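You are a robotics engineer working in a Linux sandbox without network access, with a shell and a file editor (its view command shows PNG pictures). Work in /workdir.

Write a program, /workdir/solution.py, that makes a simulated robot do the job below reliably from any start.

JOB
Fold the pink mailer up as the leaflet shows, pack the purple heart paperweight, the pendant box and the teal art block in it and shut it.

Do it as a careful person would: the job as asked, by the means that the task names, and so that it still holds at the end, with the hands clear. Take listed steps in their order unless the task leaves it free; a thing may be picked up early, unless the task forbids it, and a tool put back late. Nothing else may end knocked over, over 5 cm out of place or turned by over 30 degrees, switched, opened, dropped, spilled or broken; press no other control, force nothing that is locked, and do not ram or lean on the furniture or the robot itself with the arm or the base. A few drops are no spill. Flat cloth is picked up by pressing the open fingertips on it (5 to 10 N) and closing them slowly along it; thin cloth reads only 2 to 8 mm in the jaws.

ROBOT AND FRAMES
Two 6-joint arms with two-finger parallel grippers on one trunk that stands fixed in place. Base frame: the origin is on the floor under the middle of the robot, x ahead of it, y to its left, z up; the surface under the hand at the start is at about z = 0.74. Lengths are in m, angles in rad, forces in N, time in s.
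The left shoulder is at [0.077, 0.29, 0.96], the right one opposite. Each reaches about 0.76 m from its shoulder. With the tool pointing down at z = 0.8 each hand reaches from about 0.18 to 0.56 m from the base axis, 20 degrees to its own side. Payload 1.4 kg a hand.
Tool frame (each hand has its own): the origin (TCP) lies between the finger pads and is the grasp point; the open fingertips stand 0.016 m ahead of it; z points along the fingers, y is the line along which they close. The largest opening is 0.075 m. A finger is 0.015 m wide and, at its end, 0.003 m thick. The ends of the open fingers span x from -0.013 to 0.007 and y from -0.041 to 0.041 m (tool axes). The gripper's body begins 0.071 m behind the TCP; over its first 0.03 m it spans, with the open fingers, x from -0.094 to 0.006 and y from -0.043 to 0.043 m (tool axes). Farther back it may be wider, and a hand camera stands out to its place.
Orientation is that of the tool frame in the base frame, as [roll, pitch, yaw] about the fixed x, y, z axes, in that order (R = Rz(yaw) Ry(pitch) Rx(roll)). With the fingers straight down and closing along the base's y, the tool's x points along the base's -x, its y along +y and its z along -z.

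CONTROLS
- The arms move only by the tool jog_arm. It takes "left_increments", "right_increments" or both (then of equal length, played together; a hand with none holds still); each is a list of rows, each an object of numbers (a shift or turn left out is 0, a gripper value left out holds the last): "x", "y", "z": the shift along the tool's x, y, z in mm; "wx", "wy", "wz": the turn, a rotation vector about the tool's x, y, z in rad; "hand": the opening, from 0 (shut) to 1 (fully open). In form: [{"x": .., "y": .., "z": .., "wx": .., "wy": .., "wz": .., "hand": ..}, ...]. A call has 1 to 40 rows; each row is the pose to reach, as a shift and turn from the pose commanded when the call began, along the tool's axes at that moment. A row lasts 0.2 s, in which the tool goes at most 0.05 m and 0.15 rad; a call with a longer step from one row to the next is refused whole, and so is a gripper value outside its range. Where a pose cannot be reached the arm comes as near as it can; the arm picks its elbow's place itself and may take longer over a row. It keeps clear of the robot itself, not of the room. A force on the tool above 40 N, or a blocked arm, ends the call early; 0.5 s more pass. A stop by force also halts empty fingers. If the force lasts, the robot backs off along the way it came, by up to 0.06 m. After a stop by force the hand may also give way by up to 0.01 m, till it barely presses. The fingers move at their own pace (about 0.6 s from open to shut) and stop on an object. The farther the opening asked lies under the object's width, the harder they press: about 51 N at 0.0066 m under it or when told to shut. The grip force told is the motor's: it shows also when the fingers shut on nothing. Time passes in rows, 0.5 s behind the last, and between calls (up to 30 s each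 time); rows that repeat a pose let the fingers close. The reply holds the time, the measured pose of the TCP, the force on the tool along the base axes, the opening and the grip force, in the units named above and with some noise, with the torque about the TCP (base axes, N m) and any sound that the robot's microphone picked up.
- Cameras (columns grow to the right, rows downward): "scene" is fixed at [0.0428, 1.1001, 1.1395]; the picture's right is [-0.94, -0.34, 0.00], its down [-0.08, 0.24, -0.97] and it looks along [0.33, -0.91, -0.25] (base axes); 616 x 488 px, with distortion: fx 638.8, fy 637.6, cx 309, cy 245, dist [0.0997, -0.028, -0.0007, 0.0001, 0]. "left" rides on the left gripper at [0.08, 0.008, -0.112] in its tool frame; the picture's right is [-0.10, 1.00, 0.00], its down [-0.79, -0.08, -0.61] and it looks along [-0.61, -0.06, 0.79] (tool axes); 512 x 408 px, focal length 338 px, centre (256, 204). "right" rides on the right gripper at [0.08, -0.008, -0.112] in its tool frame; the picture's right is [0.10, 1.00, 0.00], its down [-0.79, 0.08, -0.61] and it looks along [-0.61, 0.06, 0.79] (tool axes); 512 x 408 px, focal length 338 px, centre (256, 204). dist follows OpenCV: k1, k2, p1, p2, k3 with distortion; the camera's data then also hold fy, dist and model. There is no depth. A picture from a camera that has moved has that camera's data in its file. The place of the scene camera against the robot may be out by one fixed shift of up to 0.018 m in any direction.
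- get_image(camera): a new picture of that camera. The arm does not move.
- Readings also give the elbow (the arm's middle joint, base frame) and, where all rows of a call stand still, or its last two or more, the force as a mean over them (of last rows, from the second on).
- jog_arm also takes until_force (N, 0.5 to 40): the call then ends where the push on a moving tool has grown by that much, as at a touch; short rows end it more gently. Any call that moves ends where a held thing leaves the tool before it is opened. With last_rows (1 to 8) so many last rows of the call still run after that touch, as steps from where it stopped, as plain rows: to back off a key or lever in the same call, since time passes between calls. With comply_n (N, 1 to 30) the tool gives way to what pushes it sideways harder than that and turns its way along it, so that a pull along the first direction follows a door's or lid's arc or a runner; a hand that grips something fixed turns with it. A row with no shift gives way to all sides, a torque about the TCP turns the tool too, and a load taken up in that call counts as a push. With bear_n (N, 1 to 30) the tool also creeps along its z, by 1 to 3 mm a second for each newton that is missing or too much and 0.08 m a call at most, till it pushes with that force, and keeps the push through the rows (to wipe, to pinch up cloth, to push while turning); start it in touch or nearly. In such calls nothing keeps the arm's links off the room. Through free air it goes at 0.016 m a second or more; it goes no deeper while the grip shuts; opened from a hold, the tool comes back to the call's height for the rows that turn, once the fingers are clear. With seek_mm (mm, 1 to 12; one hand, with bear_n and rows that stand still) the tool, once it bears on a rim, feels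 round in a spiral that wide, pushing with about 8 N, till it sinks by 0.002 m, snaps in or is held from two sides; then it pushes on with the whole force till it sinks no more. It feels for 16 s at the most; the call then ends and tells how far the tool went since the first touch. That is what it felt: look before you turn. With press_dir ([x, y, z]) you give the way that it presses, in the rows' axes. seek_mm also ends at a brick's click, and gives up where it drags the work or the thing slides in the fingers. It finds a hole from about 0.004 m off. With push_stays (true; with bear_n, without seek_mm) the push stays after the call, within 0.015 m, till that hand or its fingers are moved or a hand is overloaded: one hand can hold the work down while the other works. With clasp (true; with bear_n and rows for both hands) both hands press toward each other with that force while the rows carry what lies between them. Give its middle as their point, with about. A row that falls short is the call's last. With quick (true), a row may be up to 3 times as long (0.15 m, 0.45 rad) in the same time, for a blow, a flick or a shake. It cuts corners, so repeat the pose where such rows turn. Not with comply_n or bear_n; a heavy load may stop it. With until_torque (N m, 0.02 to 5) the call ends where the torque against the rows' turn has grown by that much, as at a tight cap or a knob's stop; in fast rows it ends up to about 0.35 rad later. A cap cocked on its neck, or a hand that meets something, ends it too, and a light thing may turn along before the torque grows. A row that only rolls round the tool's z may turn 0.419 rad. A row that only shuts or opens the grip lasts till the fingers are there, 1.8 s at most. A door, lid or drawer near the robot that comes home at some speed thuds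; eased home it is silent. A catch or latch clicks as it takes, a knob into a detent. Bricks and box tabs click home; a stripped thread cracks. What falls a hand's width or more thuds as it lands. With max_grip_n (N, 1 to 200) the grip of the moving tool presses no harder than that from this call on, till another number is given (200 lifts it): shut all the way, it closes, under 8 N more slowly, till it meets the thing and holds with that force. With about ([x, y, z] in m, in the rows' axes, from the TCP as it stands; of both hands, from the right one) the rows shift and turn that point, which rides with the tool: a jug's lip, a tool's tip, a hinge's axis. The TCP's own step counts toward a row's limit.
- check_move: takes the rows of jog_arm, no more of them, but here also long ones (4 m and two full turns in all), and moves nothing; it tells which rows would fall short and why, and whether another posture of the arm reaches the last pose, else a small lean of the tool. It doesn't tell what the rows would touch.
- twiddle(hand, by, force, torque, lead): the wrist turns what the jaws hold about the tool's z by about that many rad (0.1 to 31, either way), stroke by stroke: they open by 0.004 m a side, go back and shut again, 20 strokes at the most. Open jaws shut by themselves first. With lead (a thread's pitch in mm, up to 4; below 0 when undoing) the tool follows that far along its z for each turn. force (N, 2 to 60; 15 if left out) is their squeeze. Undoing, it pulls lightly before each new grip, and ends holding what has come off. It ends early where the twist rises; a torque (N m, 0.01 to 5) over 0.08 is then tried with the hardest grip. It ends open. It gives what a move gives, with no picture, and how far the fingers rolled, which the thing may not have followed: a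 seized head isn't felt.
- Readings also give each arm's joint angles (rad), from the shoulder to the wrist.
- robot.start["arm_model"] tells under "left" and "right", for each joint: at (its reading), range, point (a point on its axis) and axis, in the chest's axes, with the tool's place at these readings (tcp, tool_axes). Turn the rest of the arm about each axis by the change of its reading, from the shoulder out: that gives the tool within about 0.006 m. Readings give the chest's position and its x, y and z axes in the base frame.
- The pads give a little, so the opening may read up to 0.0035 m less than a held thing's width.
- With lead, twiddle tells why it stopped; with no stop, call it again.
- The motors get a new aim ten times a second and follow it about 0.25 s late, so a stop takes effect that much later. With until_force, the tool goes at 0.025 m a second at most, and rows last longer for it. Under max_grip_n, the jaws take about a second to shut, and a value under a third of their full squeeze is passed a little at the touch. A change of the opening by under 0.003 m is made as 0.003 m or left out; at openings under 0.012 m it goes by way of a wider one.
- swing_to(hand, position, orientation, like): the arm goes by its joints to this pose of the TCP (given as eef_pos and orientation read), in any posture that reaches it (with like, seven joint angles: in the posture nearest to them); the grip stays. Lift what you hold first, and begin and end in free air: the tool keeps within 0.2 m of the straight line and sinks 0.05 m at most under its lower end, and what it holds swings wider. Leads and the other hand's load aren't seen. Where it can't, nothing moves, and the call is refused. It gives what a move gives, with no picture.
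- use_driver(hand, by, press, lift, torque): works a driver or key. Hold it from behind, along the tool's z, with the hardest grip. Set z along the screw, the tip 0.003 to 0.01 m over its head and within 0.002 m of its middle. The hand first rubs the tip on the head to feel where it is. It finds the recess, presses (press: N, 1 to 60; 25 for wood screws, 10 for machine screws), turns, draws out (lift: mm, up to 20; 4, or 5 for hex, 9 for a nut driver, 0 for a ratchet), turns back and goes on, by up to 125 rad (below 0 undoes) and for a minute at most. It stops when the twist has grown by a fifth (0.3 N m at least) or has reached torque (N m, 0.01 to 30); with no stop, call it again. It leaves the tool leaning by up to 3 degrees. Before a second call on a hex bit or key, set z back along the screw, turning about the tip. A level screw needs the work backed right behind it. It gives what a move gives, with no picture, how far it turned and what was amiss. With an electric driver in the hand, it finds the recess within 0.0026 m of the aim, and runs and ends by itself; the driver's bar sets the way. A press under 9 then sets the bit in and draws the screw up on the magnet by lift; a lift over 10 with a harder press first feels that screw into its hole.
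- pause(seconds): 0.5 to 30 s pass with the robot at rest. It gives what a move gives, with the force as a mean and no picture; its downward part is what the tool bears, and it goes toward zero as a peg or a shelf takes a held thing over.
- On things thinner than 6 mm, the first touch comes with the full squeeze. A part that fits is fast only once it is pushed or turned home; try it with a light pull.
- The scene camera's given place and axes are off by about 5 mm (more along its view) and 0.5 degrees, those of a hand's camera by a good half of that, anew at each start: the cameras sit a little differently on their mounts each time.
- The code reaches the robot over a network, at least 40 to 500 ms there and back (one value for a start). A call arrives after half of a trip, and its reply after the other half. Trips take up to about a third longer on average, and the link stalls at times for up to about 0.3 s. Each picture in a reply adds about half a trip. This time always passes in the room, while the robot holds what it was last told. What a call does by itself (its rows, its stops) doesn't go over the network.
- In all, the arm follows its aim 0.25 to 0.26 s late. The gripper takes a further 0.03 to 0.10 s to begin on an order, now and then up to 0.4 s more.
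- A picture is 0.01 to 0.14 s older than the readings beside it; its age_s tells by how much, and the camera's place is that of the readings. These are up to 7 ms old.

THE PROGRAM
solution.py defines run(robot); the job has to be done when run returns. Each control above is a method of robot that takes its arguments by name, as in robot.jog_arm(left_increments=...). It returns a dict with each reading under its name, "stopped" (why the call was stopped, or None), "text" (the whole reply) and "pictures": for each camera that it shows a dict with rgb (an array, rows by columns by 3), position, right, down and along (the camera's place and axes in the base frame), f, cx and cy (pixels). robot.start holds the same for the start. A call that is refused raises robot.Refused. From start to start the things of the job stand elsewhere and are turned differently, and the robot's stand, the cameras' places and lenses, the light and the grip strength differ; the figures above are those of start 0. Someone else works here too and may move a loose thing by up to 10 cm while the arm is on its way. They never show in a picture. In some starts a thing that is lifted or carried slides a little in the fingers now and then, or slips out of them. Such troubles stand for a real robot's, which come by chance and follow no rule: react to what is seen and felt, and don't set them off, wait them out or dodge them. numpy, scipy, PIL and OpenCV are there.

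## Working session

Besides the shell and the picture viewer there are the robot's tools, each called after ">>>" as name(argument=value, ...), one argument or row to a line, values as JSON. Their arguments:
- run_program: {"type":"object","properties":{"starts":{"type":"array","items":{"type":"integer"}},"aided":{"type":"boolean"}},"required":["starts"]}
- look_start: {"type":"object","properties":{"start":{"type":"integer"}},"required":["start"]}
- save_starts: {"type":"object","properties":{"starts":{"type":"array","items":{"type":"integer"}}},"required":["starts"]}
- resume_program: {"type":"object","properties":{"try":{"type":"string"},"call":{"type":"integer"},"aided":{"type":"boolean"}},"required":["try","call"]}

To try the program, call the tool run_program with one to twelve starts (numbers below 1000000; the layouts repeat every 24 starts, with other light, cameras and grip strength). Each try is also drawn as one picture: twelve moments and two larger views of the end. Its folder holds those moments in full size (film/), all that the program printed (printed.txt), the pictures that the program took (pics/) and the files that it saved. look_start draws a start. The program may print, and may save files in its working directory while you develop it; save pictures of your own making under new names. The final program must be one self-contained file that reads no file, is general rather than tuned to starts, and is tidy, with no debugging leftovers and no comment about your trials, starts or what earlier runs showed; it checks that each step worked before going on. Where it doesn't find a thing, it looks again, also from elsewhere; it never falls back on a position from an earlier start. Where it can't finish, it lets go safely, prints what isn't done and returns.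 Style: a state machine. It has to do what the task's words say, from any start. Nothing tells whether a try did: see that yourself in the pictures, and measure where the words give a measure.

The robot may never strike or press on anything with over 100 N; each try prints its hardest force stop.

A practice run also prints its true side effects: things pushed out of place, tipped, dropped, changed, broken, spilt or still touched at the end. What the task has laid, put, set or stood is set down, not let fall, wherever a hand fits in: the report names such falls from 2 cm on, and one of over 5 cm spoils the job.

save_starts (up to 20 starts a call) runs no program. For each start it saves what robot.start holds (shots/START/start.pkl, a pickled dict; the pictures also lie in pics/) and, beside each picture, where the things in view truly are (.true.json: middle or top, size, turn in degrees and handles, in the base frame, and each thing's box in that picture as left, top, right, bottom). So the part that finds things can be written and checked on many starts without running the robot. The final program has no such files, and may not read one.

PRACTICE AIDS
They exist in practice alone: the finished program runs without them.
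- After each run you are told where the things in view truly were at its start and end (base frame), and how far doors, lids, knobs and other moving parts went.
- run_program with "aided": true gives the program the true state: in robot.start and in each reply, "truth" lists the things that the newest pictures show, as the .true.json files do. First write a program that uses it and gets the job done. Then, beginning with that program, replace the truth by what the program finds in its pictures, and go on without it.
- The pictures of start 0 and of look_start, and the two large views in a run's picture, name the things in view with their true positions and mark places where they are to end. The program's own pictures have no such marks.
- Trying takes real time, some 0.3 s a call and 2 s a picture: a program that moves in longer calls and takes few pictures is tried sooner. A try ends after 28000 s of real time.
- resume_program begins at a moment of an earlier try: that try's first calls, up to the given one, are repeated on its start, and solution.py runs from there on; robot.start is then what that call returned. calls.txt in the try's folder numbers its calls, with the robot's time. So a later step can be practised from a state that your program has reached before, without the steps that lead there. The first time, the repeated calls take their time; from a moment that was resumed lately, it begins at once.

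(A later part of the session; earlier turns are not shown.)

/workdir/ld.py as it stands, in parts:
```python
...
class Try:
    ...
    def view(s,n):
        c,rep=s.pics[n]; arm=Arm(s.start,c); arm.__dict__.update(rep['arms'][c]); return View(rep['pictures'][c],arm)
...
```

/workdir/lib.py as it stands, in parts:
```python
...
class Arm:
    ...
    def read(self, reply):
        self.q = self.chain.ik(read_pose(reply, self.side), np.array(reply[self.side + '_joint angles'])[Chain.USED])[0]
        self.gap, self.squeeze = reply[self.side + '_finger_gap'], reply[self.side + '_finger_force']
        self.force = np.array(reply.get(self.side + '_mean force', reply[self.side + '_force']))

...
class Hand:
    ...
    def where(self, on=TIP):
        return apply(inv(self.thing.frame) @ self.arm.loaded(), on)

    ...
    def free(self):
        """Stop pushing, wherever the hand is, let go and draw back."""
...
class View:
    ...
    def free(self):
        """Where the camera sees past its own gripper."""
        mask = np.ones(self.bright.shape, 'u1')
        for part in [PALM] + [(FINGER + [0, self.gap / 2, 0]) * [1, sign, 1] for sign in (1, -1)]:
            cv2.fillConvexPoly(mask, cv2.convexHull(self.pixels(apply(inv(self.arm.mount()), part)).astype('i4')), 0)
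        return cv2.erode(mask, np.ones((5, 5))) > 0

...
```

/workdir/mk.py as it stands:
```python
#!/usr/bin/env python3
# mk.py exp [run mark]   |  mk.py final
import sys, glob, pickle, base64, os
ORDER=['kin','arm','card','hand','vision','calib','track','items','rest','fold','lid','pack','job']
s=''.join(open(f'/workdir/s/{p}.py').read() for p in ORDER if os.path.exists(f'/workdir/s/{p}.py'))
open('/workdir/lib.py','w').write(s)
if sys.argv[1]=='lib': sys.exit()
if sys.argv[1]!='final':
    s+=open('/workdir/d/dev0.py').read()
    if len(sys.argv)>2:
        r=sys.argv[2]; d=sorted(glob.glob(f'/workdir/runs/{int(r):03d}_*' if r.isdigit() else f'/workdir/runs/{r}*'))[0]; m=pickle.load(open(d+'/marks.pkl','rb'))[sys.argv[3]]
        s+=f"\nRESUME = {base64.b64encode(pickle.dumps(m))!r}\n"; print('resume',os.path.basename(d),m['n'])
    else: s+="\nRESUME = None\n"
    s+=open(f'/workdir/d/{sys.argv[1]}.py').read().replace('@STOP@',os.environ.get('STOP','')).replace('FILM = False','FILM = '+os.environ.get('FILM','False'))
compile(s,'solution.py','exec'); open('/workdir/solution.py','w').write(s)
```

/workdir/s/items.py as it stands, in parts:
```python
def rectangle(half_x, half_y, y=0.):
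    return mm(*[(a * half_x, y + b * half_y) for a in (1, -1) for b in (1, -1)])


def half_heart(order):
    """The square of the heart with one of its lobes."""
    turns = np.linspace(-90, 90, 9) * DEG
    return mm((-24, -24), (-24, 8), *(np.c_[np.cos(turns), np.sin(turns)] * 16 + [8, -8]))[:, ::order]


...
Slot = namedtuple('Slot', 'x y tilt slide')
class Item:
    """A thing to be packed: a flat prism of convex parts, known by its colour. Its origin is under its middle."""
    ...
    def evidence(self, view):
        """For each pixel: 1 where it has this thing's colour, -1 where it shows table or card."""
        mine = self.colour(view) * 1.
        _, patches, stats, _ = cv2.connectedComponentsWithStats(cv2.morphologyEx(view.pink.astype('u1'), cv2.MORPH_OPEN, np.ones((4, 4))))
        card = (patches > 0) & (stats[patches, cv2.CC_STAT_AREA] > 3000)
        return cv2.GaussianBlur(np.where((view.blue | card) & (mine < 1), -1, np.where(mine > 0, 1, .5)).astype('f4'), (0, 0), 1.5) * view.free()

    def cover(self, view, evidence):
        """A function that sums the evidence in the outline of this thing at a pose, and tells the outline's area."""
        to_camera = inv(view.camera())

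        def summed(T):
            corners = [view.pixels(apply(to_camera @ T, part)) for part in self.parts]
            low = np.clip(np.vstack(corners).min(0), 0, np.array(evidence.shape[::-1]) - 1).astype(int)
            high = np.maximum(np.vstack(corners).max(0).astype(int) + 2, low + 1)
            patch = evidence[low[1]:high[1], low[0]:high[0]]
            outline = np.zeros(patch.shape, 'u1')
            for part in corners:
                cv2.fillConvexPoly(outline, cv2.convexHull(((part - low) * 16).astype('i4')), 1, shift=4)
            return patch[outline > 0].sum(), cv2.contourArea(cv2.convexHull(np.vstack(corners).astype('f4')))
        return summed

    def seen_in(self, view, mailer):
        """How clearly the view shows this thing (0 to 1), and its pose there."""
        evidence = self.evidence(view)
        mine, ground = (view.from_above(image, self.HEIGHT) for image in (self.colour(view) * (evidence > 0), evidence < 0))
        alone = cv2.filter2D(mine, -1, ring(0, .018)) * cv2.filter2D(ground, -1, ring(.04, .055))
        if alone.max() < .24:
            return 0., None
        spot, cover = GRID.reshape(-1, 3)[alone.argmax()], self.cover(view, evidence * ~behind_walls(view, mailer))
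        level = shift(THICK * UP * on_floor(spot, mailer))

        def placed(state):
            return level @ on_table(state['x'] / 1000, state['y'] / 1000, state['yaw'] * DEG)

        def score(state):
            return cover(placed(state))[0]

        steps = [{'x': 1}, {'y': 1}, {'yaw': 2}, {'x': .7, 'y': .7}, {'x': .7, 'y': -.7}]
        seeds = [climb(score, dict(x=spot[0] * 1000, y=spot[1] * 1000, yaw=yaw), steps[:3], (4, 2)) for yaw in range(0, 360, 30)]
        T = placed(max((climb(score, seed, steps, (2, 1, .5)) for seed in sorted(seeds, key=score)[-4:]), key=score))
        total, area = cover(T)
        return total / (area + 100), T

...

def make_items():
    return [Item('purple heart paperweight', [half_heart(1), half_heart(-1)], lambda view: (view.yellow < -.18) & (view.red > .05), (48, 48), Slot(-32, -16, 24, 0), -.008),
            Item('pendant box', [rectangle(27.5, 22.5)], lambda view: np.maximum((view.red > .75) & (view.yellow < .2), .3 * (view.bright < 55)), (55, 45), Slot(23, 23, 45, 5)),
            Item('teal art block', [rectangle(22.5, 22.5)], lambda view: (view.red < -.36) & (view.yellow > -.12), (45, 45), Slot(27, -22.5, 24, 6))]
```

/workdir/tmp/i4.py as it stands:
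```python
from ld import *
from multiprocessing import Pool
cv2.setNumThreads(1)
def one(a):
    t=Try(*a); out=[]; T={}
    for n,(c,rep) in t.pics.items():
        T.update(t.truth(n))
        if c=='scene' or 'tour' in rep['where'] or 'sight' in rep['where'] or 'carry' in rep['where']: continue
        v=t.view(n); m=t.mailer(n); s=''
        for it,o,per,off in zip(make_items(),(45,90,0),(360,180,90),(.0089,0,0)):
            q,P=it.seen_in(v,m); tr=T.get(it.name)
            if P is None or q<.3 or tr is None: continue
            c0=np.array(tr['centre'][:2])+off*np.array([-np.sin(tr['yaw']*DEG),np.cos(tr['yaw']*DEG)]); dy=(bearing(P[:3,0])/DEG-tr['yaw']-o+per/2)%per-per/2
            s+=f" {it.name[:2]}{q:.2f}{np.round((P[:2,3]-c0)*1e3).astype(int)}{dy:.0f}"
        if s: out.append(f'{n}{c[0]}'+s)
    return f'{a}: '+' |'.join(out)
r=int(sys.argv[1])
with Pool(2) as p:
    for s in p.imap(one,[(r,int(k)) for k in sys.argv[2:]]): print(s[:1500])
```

View /workdir/tmp/m1.png

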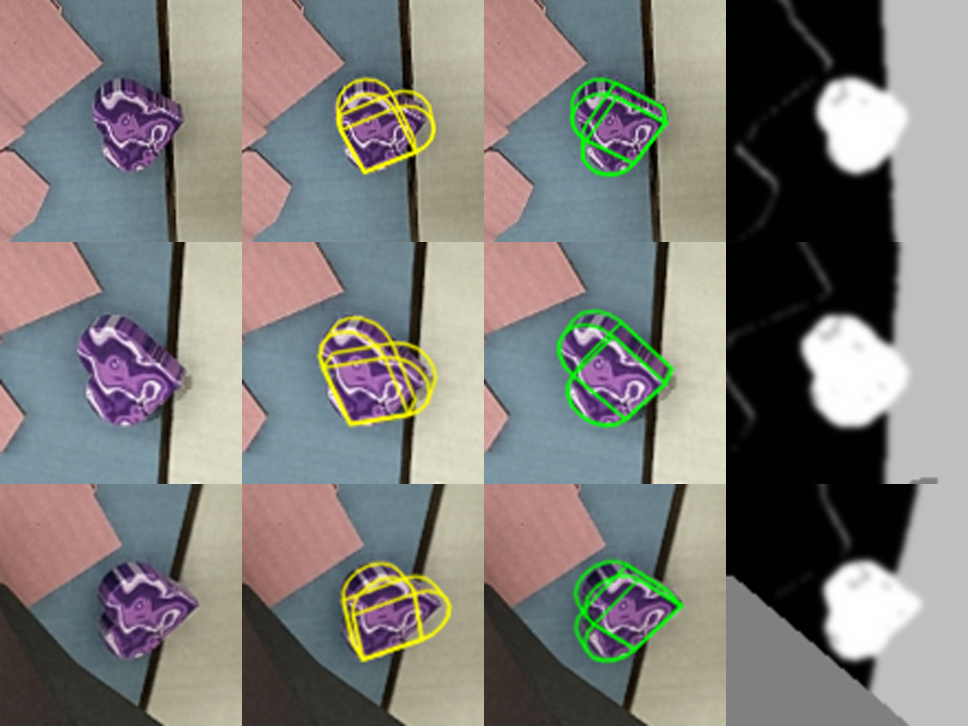

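```bash
cd /workdir && ./py - <<'E'
p='/workdir/s/items.py'; s=open(p).read()
a=s.index("        return cv2.GaussianBlur(np.where((view.blue"); b=s.index("    def cover(")
s=s[:a]+'''        streaks = np.where(cv2.morphologyEx((mine > 0).astype('u1'), cv2.MORPH_CLOSE, np.ones((13, 13))), .8, -.3)
        evidence = np.where((view.blue | card) & (mine < 1), -1, np.where(mine > 0, 1, streaks))
        return cv2.GaussianBlur(evidence.astype('f4'), (0, 0), 1.2) * view.free()

'''+s[b:]
s=s.replace("(self.colour(view) * (evidence > 0), evidence < 0)","(self.colour(view) * (evidence > 0), evidence < -.6)")
a=s.index("def make_items")
s=s[:a]+'''def purple(view):
    return (view.yellow < -.18) & (view.red > .05)


def red_on_black(view):
    black = (view.bright < .4 * np.percentile(view.bright, 75)) & ~view.blue
    return np.maximum((view.red > .75) & (view.yellow < .2), .3 * black)


def teal(view):
    return (view.red < -.36) & (view.yellow > -.12)


def make_items():
    return [Item('purple heart paperweight', [half_heart(1), half_heart(-1)], purple, (48, 48), Slot(-32, -16, 24, 0), -.008),
            Item('pendant box', [rectangle(27.5, 22.5)], red_on_black, (55, 45), Slot(23, 23, 45, 5)),
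            Item('teal art block', [rectangle(22.5, 22.5)], teal, (45, 45), Slot(27, -22.5, 24, 6))]
'''
open(p,'w').write(s)
E
./py mk.py lib; ./py tmp/i4.py 70 1 5 14 | cut -c1-700;  ./py tmp/i1.py | sed -E 's/ \| [lr][a-z]*:MISS\[[^]]*\]//g; s/ e[0-9]+//g; s/ \| / /g' | head -44 | paste - - | cut -c1-200
```

```text
(70, 1): 47r pe0.49[2 5]1 |48l pe0.73[0 3]1 |52l pu0.77[1 1]2 pe0.55[1 3]-3 |54l pe0.71[2 2]-2 |56l pu0.80[4 0]1 pe0.57[8 3]4 |58l pu0.76[1 4]1 |61r pe0.35[ 1 -7]-87 te0.70[3 1]1 |63r pe0.64[1 4]-1 |65r te0.68[4 4]1 |67r pu0.69[1 2]2 te0.74[2 1]3 |71r pe0.51[2 7]1 |72l pe0.74[-2  2]-1 |77l pu0.86[ 1 -1]1 |91r pu0.43[-6 16]134 pe0.49[1 7]12 |92l pu0.36[-9  7]-125 pe0.72[0 2]1
(70, 5): 43r pu0.68[-9  7]8 pe0.58[-6  4]-6 |44l pe0.83[-5  0]0 |48l pe0.62[-1  2]1 |50l pe0.73[-2 -2]0 |52l pe0.72[ 3 -1]-2 |57r pe0.59[-6  1]-8 te0.58[-1 -3]-3 |61r te0.68[-3 -1]-1 |63r te0.66[-1 -1]2 |67r pu0.67[-9  6]6 pe0.61[-5  2]-2 |68l pe0.83[-6  1]-1 |73l pe0.85[-2  1]0 |87r pu0.68[-8  4]1 pe0.50[-5  2]10 |88l pe0.81[-8  1]1 |93r te0.79[-2 -2]0 |107r pu0.67[-9  7]6 pe0.52[-5  5]9 |108l pe0.83[-8  2]-1 |119r pu0.66[-6  2]6 pe0.48[-4  1]8 |120l pe0.87[-8  1]-1 |131r pu0.68[-7  4]3 pe0.50[-6  1]5 |132l pe0.81[-7  0]1 |143r pu0.68[-7  4]8 pe0.49[-5  2]6 |144l pe0.81[-8  0]-3 |155r pu0.68[-7  5]6 pe0.50[-5  2]7 |156l pe0.83[-8  1]-1 |167r pu0.66[-8  4]2 pe0.48[-5  1]7 |168l pe0.82[-8  1]
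(70, 14): 47r pe0.55[-1  0]2 |48l pe0.63[-3 -4]3 |52l pu0.78[-4  1]0 pe0.34[0 1]0 |54l pe0.68[-1 -1]1 |56l pu0.80[-2  0]0 pe0.64[-1 -2]2 |58l pu0.76[-2  2]0 pe0.39[1 2]0 |61r te0.69[ 0 -4]2 |63r pe0.62[-3 -1]-2 |65r te0.55[ 0 -5]0 |67r pu0.72[-2  2]0 |71r pe0.56[-4  2]2 |72l pe0.64[-2 -4]2
0 lpurp:0.64 y-4 lpend:0.38 y1 rteal:0.52 y-1	1 lpurp:0.75 y3 lpend:0.65 y1 rteal:0.70 y1
2 lpurp:0.66 y1 lpend:0.43 y-8 rteal:0.73 y0	3 lpurp:0.79 y0 lpend:0.58 y-3
4 lpurp:0.57 y-4 rteal:0.51 y3	5 lpend:0.58 y2 rpend:0.69 y2 rteal:0.63 y-8
6 rpurp:0.34 y0 rteal:0.42 y0	7 lpurp:0.84 y-2 lpend:-0.01 y-46 FALSE rteal:0.71 y-1
8 lpurp:0.61 y3 rteal:0.73 y4	9 lpurp:0.82 y4 lpend:0.72 y10 rteal:0.60 y2
10 lpurp:0.80 y-0 rpend:0.49 y-1 rteal:0.54 y-2	11 lpurp:0.71 y1 lpend:0.77 y-3 rteal:0.58 y8
12 lpurp:0.80 y5 lpend:0.49 y-1 rpurp:0.73 y2 rteal:0.67 y2	13 lpurp:0.72 y2 rteal:0.76 y-1
14 lpurp:MISS[358, 146, 401, 182]	15 lpurp:0.51 y1 lpend:0.73 y-5 rpurp:0.56 y-124 rteal:0.54 y-2
16 lpurp:0.54 y2 lpend:0.58 y-4 rteal:0.73 y5	17 lpurp:0.77 y1 lteal:0.29 y-3 rpurp:0.45 y4 rpend:0.66 y-1 rteal:0.73 y1
18 lpurp:MISS[96, 204, 120, 224] rpend:0.49 y-89 rteal:0.67 y3	19 lpurp:0.67 y1 rteal:0.69 y-1
20 lpend:0.59 y-89 rpurp:-0.12 y-97 FALSE rpend:0.61 y2 rteal:0.59 y7	21 lpurp:0.73 y1 lpend:0.59 y0 rteal:0.67 y-4
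22 lpurp:MISS[181, 234, 210, 266] rpend:0.31 y0 rteal:0.61 y2	23 lpurp:0.56 y5 lpend:0.82 y-12 rpend:0.59 y5 rteal:0.63 y4
24 lpurp:0.65 y12 lpend:0.34 y1 rteal:0.65 y3	25 lpurp:MISS[0, 140, 19, 173] rpurp:0.65 y139 rteal:0.66 y5
26 lpurp:0.62 y4 lpend:0.42 y-3 rteal:0.72 y-2	27 lpurp:0.76 y1 lpend:0.36 y85 rpend:0.52 y1 rteal:0.32 y-2
28 lpurp:0.34 y99 lpend:0.47 y-1 rpend:0.34 y20 FALSE rteal:0.86 y3	29 lpend:0.70 y2 rpend:0.65 y-2 rteal:0.59 y-13
30 lpurp:0.63 y1 lpend:0.66 y-1 rpurp:0.51 y3 rteal:0.62 y-2	31 lpurp:0.64 y-1 lpend:0.79 y-8
32 lpurp:0.75 y-1 rteal:0.71 y3	33 lpurp:0.80 y5 rpend:0.41 y-86 rteal:0.74 y0
34 lpurp:0.72 y4 rpend:0.35 y84	35 lpurp:0.63 y2 lpend:0.69 y-3 rteal:0.54 y7
36 lpurp:0.77 y2 lpend:0.61 y-1 rteal:0.72 y2	37 lpurp:0.76 y4
38 lpurp:0.51 y-4 lpend:0.37 y2	39 lpurp:0.15 y23 lteal:0.21 y5 rteal:0.46 y-1
40 lpurp:0.61 y2 lpend:0.57 y2 rteal:0.77 y5	41 lpurp:0.81 y-2 lpend:0.64 y-1 rteal:0.76 y3
42 lpurp:0.72 y0 rpend:0.57 y3 rteal:0.60 y-1	43 lpurp:0.68 y2 rteal:0.62 y7
```

```bash
cd /workdir && ls && wc -l s/* d/*
```

```text
build.py
d
ds.py
geo.py
ld.py
lib.py
mk.py
mock.py
old
pics
py
runs
s
shots
show.py
solution.py
src
start0
tmp
tools_log.py
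tools_mont.py
tr.sh
  163 s/arm.py
   88 s/calib.py
  110 s/card.py
  244 s/fold.py
  144 s/hand.py
  124 s/items.py
  129 s/job.py
  111 s/kin.py
   83 s/lid.py
  192 s/pack.py
   36 s/rest.py
  126 s/track.py
  149 s/vision.py
   74 d/dev0.py
   46 d/f1.py
   31 d/f2.py
   45 d/j1.py
 1895 total
```

```bash
cd /workdir && cat s/job.py && cat mk.py && cat d/dev0.py d/j1.py
```

```text
# What a state does, how to tell that it is done, which parts of the mailer it may bend and to which angles it should bring them.
State = namedtuple('State', 'name act done parts hoped tries', defaults=(None, (), {}, 4))
EARS = ('back earL', 'back earR', 'front earL', 'front earR')


class Job:
    """The state machine. After each state both cameras inspect the work, and what they show decides the next state."""

    def __init__(self, robot):
        self.rig, self.mailer, self.items = Rig(robot), Mailer(WORK_PLACE), make_items()
        self.folder, self.packer = Closer(self.rig, self.mailer), Packer(self.rig, self.mailer, self.items)
        self.tries, self.clicked, self.calibrated = Counter(), set(), False
        self.plan = self.make_plan()

    def make_plan(self):
        """The steps of the leaflet that are still to do, in their order."""
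        folder, left, right = self.folder, self.folder.left, self.folder.right

        def past(crease, angle):
            return lambda: self.mailer.angles[crease] > angle

        def ear(hand, wall):
            name = f'{wall} ear{hand.tag}'
            return State(f'fold the {hand.side} {wall} ear in', lambda: folder.ear(hand, wall), past(name, 72), ('back', 'front') + EARS, {name: 90})

        def side_wall(hand, parts):
            return State(f'roll the {hand.side} side wall over', lambda: self.lock_side(hand), lambda: self.is_locked(hand.tag), parts, rolled(hand.tag))

        def pack(item):
            return State(f'pack the {item.name}', lambda: self.packer.pack(item), lambda: item.packed)

        def wing(hand):
            name = 'wing' + hand.tag
            return State(f'fold the {hand.side} wing in', lambda: folder.wing(hand), past(name, 83), ('lid', 'wingR', 'wingL'), {name: 99})

        return [State('stand the front wall up', folder.front_wall, past('front', 74), ('front',), {'front': 84}),
                State('fold the left back ear in', folder.handle, past('back earL', 74), ('back earL', 'back', 'front'), {'back earL': 100}),
                State('stand the back wall up', folder.raise_back_wall, past('back', 32), ('tipped', 'back earL', 'front'), {'back': 42}),
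                ear(right, 'back'), ear(right, 'front'), ear(left, 'front'),
                side_wall(right, ('back', 'sideR', 'front') + EARS), side_wall(left, ('sideL', 'front earL', 'back earL')),
                *map(pack, self.items), wing(right), wing(left),
                State('fold the tuck flap', folder.crease_tuck, past('tuck', 45), ('lid', 'wingR', 'wingL'), {'tuck': 65}),
                State('shut the lid', folder.shut, past('lid', 84), ('lid',), {'lid': 90, 'tuck': 90})]

    def calibrate(self):
        self.mailer.place = Survey(self.rig).run()
        self.calibrated = True

    def lock_side(self, hand):
        clicks = self.rig.clicks
        try:
            self.folder.side_wall(hand)
        finally:
            if self.rig.clicks > clicks:
                self.clicked.add(hand.tag)

    def is_locked(self, tag):
        angles = self.mailer.angles
        return tag in self.clicked and angles['outer' + tag] > 78 and angles['top' + tag] + angles['inner' + tag] > 155

    def next_state(self):
        """Whatever has to be put right first, else the next step of the plan; None when all is done."""
        while self.plan and self.plan[0].done():
            self.plan.pop(0)
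        if not self.plan:
            return None
        if not self.calibrated:
            return State('find the mailer', self.calibrate, tries=3)
        loose = [item for item in self.items if not item.packed]
        if not self.packer.table.any() or any(item.frame is None for item in loose):
            return State('find the things to pack', self.packer.search, tries=8)
        for item in loose * ('L' not in self.clicked):
            name = f'move the {item.name} out of the way'
            if self.packer.in_the_way(item) or not self.tries[name] and not self.packer.packing_move(item, item.frame):
                return State(name, lambda: self.packer.set_aside(item), tries=5)
        shift, turn = np.linalg.norm(self.mailer.astray[:2]), abs(self.mailer.astray[2])
        if self.mailer.angles['front'] < 30 and (shift > .014 or turn > 5 * DEG):
            return State('slide the blank to the work place', lambda: drag(self.rig, self.mailer), tries=8)
        if self.mailer.angles['front'] > 60 and (shift > .025 or turn > 9 * DEG) and self.mailer.angles['lid'] < 40:
            return State('slide the mailer back to the work place', self.folder.carry_home, None, self.plan[0].parts, tries=6)
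        return self.plan[0]

    def withdraw(self):
        """Let go of whatever the hands hold, and take them clear of the work."""
        for hand in (self.folder.right, self.folder.left):
            with suppress(Failure):
                hand.free()
                x, y, _ = hand.where()
                if abs(x) > .25 or y > .12:
                    hand.go(shift(.07 * UP) @ hand.goal)
                    hand.park()

    def inspect(self, state):
        """Look at the work from both sides, and note where the mailer, its flaps and the things are."""
        hands = self.folder.right, self.folder.left
        for hand in hands:
            hand.rest()
        views = [hand.look() for hand in hands]
        vars(self.mailer).update(vars(track(views, self.mailer, state.parts, state.hoped)))
        for item in self.items:
            if not item.packed:
                item.packed = item.find(views, self.mailer, .55) and 'L' in self.clicked and on_floor(item.frame[:3, 3], self.mailer)

    def step(self, state):
        self.tries[state.name] += 1
        try:
            state.act()
        except Failure as failure:
            print(f'Trying to {state.name}: {failure}')
            self.withdraw()
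        if self.calibrated:
            self.inspect(state)

    def run(self):
        try:
            while state := self.next_state():
                if self.tries[state.name] >= state.tries:
                    raise Failure(f'could not {state.name}')
                self.step(state)
            print('The mailer is folded, packed and shut.')
        except Failure as failure:
            self.withdraw()
            print(f'Stopped: {failure}. Not done:', '; '.join(state.name for state in self.plan))


def run(robot):
    Job(robot).run()
#!/usr/bin/env python3
# mk.py exp [run mark]   |  mk.py final
import sys, glob, pickle, base64, os
ORDER=['kin','arm','card','hand','vision','calib','track','items','rest','fold','lid','pack','job']
s=''.join(open(f'/workdir/s/{p}.py').read() for p in ORDER if os.path.exists(f'/workdir/s/{p}.py'))
open('/workdir/lib.py','w').write(s)
if sys.argv[1]=='lib': sys.exit()
if sys.argv[1]!='final':
    s+=open('/workdir/d/dev0.py').read()
    if len(sys.argv)>2:
        r=sys.argv[2]; d=sorted(glob.glob(f'/workdir/runs/{int(r):03d}_*' if r.isdigit() else f'/workdir/runs/{r}*'))[0]; m=pickle.load(open(d+'/marks.pkl','rb'))[sys.argv[3]]
        s+=f"\nRESUME = {base64.b64encode(pickle.dumps(m))!r}\n"; print('resume',os.path.basename(d),m['n'])
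    else: s+="\nRESUME = None\n"
    s+=open(f'/workdir/d/{sys.argv[1]}.py').read().replace('@STOP@',os.environ.get('STOP','')).replace('FILM = False','FILM = '+os.environ.get('FILM','False'))
compile(s,'solution.py','exec'); open('/workdir/solution.py','w').write(s)


import pickle, base64, sys, copy
np.set_printoptions(precision=3, suppress=True, linewidth=200)
SHORT = {'front wall': 'F', 'back wall': 'B', 'lid': 'lid', 'tuck flap': 'tuck', 'left front ear': 'feL', 'right front ear': 'feR', 'left back ear': 'beL', 'right back ear': 'beR',
         'left outer wall': 'oL', 'right outer wall': 'oR', 'left wall top': 'tL', 'right wall top': 'tR', 'left inner wall': 'iL', 'right inner wall': 'iR', 'left lid wing': 'wL', 'right lid wing': 'wR'}
NAME = dict(F='front', B='back', lid='lid', tuck='tuck', **{a + t: b + t for a, b in dict(fe='front ear', be='back ear', o='outer', t='top', i='inner', w='wing').items() for t in 'LR'})
HIDE = {'<lambda>', 'go', '_srun', 'call', 'play', 'follow', 'run', 'wrapped', '<listcomp>', '<genexpr>', '<module>', 'main', 'step'}
class Log:
    def __init__(self, robot, base=0):
        self.r = robot; self.start = robot.start; self.Refused = robot.Refused; self.log = [('start', {}, robot.start)]; self.n = base; self.last = robot.start; self.marks = {}
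        self.lines = []; self.known = {}; self.shown = {}; self.rig = None; self.mailer = None; self.film = None; self.M = None
    def note(self, *a):
        self.lines.append('      # ' + ' '.join(str(x) for x in a))
    def __getattr__(self, name):
        def call(**k):
            f = sys._getframe(1); names = []
            while f is not None and f.f_globals is globals():
                if f.f_code.co_name not in HIDE: names.append(f.f_code.co_name)
                f = f.f_back
            self.n += 1
            r = getattr(self.r, name)(**k); self.log.append((name, k, r)); self.last = r; r['n'] = self.n; r['where'] = '.'.join(names[::-1][-4:])
            s = f"{self.n:4d} {r.get('clock', 0) or 0:5.0f} {r['where']}"
            for t in r.get('truth', []):
                if 'now' in t and t['name'].startswith('pink mailer '): self.known[SHORT[t['name'][12:]]] = t['now']
                if t['name'][:4] in ('purp', 'pend', 'teal'):
                    v = (*np.round(np.array(t['centre']) * 1e3).astype(int).tolist(), t['yaw'], t['tilt']); o = self.shown.get(t['name'][:4])
                    if o is None or np.abs(np.subtract(v, o)).max() > 1: s += f" {t['name'][:4]}={v}"; self.shown[t['name'][:4]] = v
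                if t['name'] == 'pink mailer': self.M = (*t['centre'][:2], t['yaw'], t['tilt'])
            ch = {n: v for n, v in self.known.items() if abs(v - self.shown.get(n, 0)) > 1.5}; self.shown.update(ch)
            s += ' | ' + ' '.join(f'{n}={v:.0f}' for n, v in ch.items())
            if self.M and self.M != self.shown.get('M'): s += f' M={self.M[0]*1e3:.0f},{self.M[1]*1e3:.0f},{self.M[2]:.0f},t{self.M[3]}'; self.shown['M'] = self.M
            if name == 'get_image' and self.rig:
                r['arms'] = {sd: dict(cast=a.cast, error=a.error.copy(), q=a.q.copy(), gap=a.gap) for sd, a in self.rig.arms.items()}; r['known'] = dict(self.known); r['M'] = self.M
                if self.mailer: r['belief'] = (self.mailer.place.copy(), dict(self.mailer.angles))
            if any('heard' in l for l in r['text'].split('\n')): s += ' ' + ' '.join(l for l in r['text'].split('\n') if 'heard' in l)
            if r['stopped']: s += ' STOP ' + r['stopped']; print('STOP', self.n, r['where'], r['stopped'][:90])
            self.lines.append(s); self.moved = [sd for sd in SIDES if sd + '_increments' in k or k.get('hand') == sd]
            return r
        return call
    def save(self):
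        pickle.dump(self.log, open('log.pkl', 'wb')); pickle.dump(self.marks, open('marks.pkl', 'wb')); open('trace.txt', 'w').write('\n'.join(self.lines) + '\n')

def _wrap():
    play = Rig.play
    def wrapped(self, rows, **o):
        L = self.robot; L.rig = self
        try: play(self, rows, **o)
        finally:
            M = L.mailer.frame if L.mailer else np.eye(4)
            for sd in rows:
                a = self[sd]; p = apply(inv(M) @ a.loaded(), [.003, 0, .016]); g = apply(inv(M) @ a.goal, [.003, 0, .016])
                L.lines[-1] += f" |{sd[0]} {np.round(p * 1e3).astype(int)} d{np.round((p - g) * 1e3).astype(int)} g{a.gap * 1e3:.1f}/{L.last.get(sd + '_finger_force', 0):.0f} F{np.linalg.norm(a.force):.0f}"
            if L.film:
                for c in L.film(list(rows), L.last.get('where', '')): L.get_image(camera=c); L.lines.pop() if L.lines[-1].endswith('| ') else None
    Rig.play = wrapped
_wrap()

def mark(rig, name, **state):
    r = rig.robot
    r.marks[name] = dict(n=r.n, start={k: v for k, v in r.start.items() if k not in ('pictures', 'truth')} | {'pictures': {s: {'rgb': np.zeros((4, 4, 3), 'u1')} for s in SIDES}}, clicks=rig.clicks, known=dict(r.known), M=r.M,
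                         arms={s: dict(cast=a.cast, error=a.error, aim=a.aim, aim_q=a.aim_q, hand=a.hand, q=a.q, gap=a.gap, force=a.force, goal=a.goal) for s, a in rig.arms.items()}, state=pickle.loads(pickle.dumps(state)))
    r.lines.append(f'MARK {name} {r.n}')

def restore(robot):
    m = pickle.loads(base64.b64decode(RESUME)); robot = Log(robot, m['n']); robot.start = {'pictures': {s: {'rgb': np.zeros((4, 4, 3), 'u1')} for s in SIDES}} | m['start']; rig = Rig(robot); robot.rig = rig
    robot.known = dict(m.get('known', {})); robot.M = m.get('M'); rig.clicks = m.get('clicks', 0)
    for s in SIDES:
        rig[s].__dict__.update(m['arms'][s])
        if 'goal' not in m['arms'][s]: rig[s].goal = rig[s].tool(rig[s].aim_q)
    return rig, m['state']

def angles_known(rig):
    return {NAME[k]: v for k, v in rig.robot.known.items()}

import zlib, time, traceback
STOP = '@STOP@'
FILM = False
def snapshot(J):
    return dict(place=J.mailer.place, angles=J.mailer.angles, tipped=J.mailer.tipped, items=[(i.frame, i.packed) for i in J.items], table=zlib.compress((J.packer.table > 0).tobytes()),
                tries=dict(J.tries), clicked=J.clicked, calibrated=J.calibrated, left=len(J.plan))
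def load_job(J, st):
    J.mailer.place = np.array(st['place']); J.mailer.angles |= st['angles']; J.mailer.tipped = st.get('tipped', 0)
    if 'items' not in st:
        J.calibrated = True; J.clicked = {'L', 'R'}; return
    for i, (f, p) in zip(J.items, st['items']): i.frame, i.packed = f, p
    J.packer.table = np.frombuffer(zlib.decompress(st['table']), bool).reshape(J.packer.table.shape).astype('f4')
    J.tries = Counter(st['tries']); J.clicked = st['clicked']; J.calibrated = st['calibrated']; J.plan = J.plan[-st['left']:]
class Done(Exception): pass
def short(n):
    for a, b in (('the ', ''), ('purple heart paperweight', 'heart'), (' art block', ''), (' box', ''), (' out of way', ''), (' to work place', ''), (' wall', ''), ('fold ', ''), ('stand ', ''), (' up', ''), (' in', ''), (' over', '')): n = n.replace(a, b)
    return n.replace(' ', '_')
_run = Survey.run
def _srun(self):
    try: return _run(self)
    finally: self.rig.robot.note('survey', len(self.sightings), np.round(getattr(self, 'misfits', []), 0), [np.round(self.rig[s].error / Arm.SPREAD, 1) for s in SIDES])
Survey.run = _srun
LOGS = []
def run(robot):
    if RESUME: rig, st = restore(robot); L = rig.robot
    else: L = Log(robot)
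    LOGS.append(L); J = Job(L)
    if RESUME: J.rig.arms.update(rig.arms); J.rig.clicks = rig.clicks; J.folder.__init__(J.rig, J.mailer); J.packer.__init__(J.rig, J.mailer, J.items); J.plan = J.make_plan(); load_job(J, st)
    L.rig = J.rig; L.mailer = J.mailer; seq = []
    if FILM: L.film = lambda sides, w: ['scene'] if not w.endswith('.rest.go') else []
    def step(state):
        name = short(state.name); tag = name + str(J.tries[state.name] + 1)
        mark(J.rig, tag, **snapshot(J))
        if STOP and re.search(STOP, tag): raise Done
        seq.append(name); t0 = time.process_time(); Job.step(J, state); m = J.mailer
        L.note('BELIEF', np.round(m.place / [.001, .001, DEG]), ' '.join(f'{k}={v:.0f}' for k, v in m.angles.items() if abs(v) > 3 and abs(v - 90) > 3), f'tip={m.tipped:.0f}',
               [None if i.frame is None else np.round(place_of(i.frame) / [.001, .001, DEG]).astype(int).tolist() + ['P'] * i.packed for i in J.items], f'cpu {time.process_time() - t0:.0f}')
    J.step = step
    try: J.run()
    except Done: pass
    except Exception: print(traceback.format_exc()[-900:])
    finally:
        mark(J.rig, 'end', **snapshot(J)); L.lines.append('SEQ ' + ' '.join(seq)); L.save()
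import re
```

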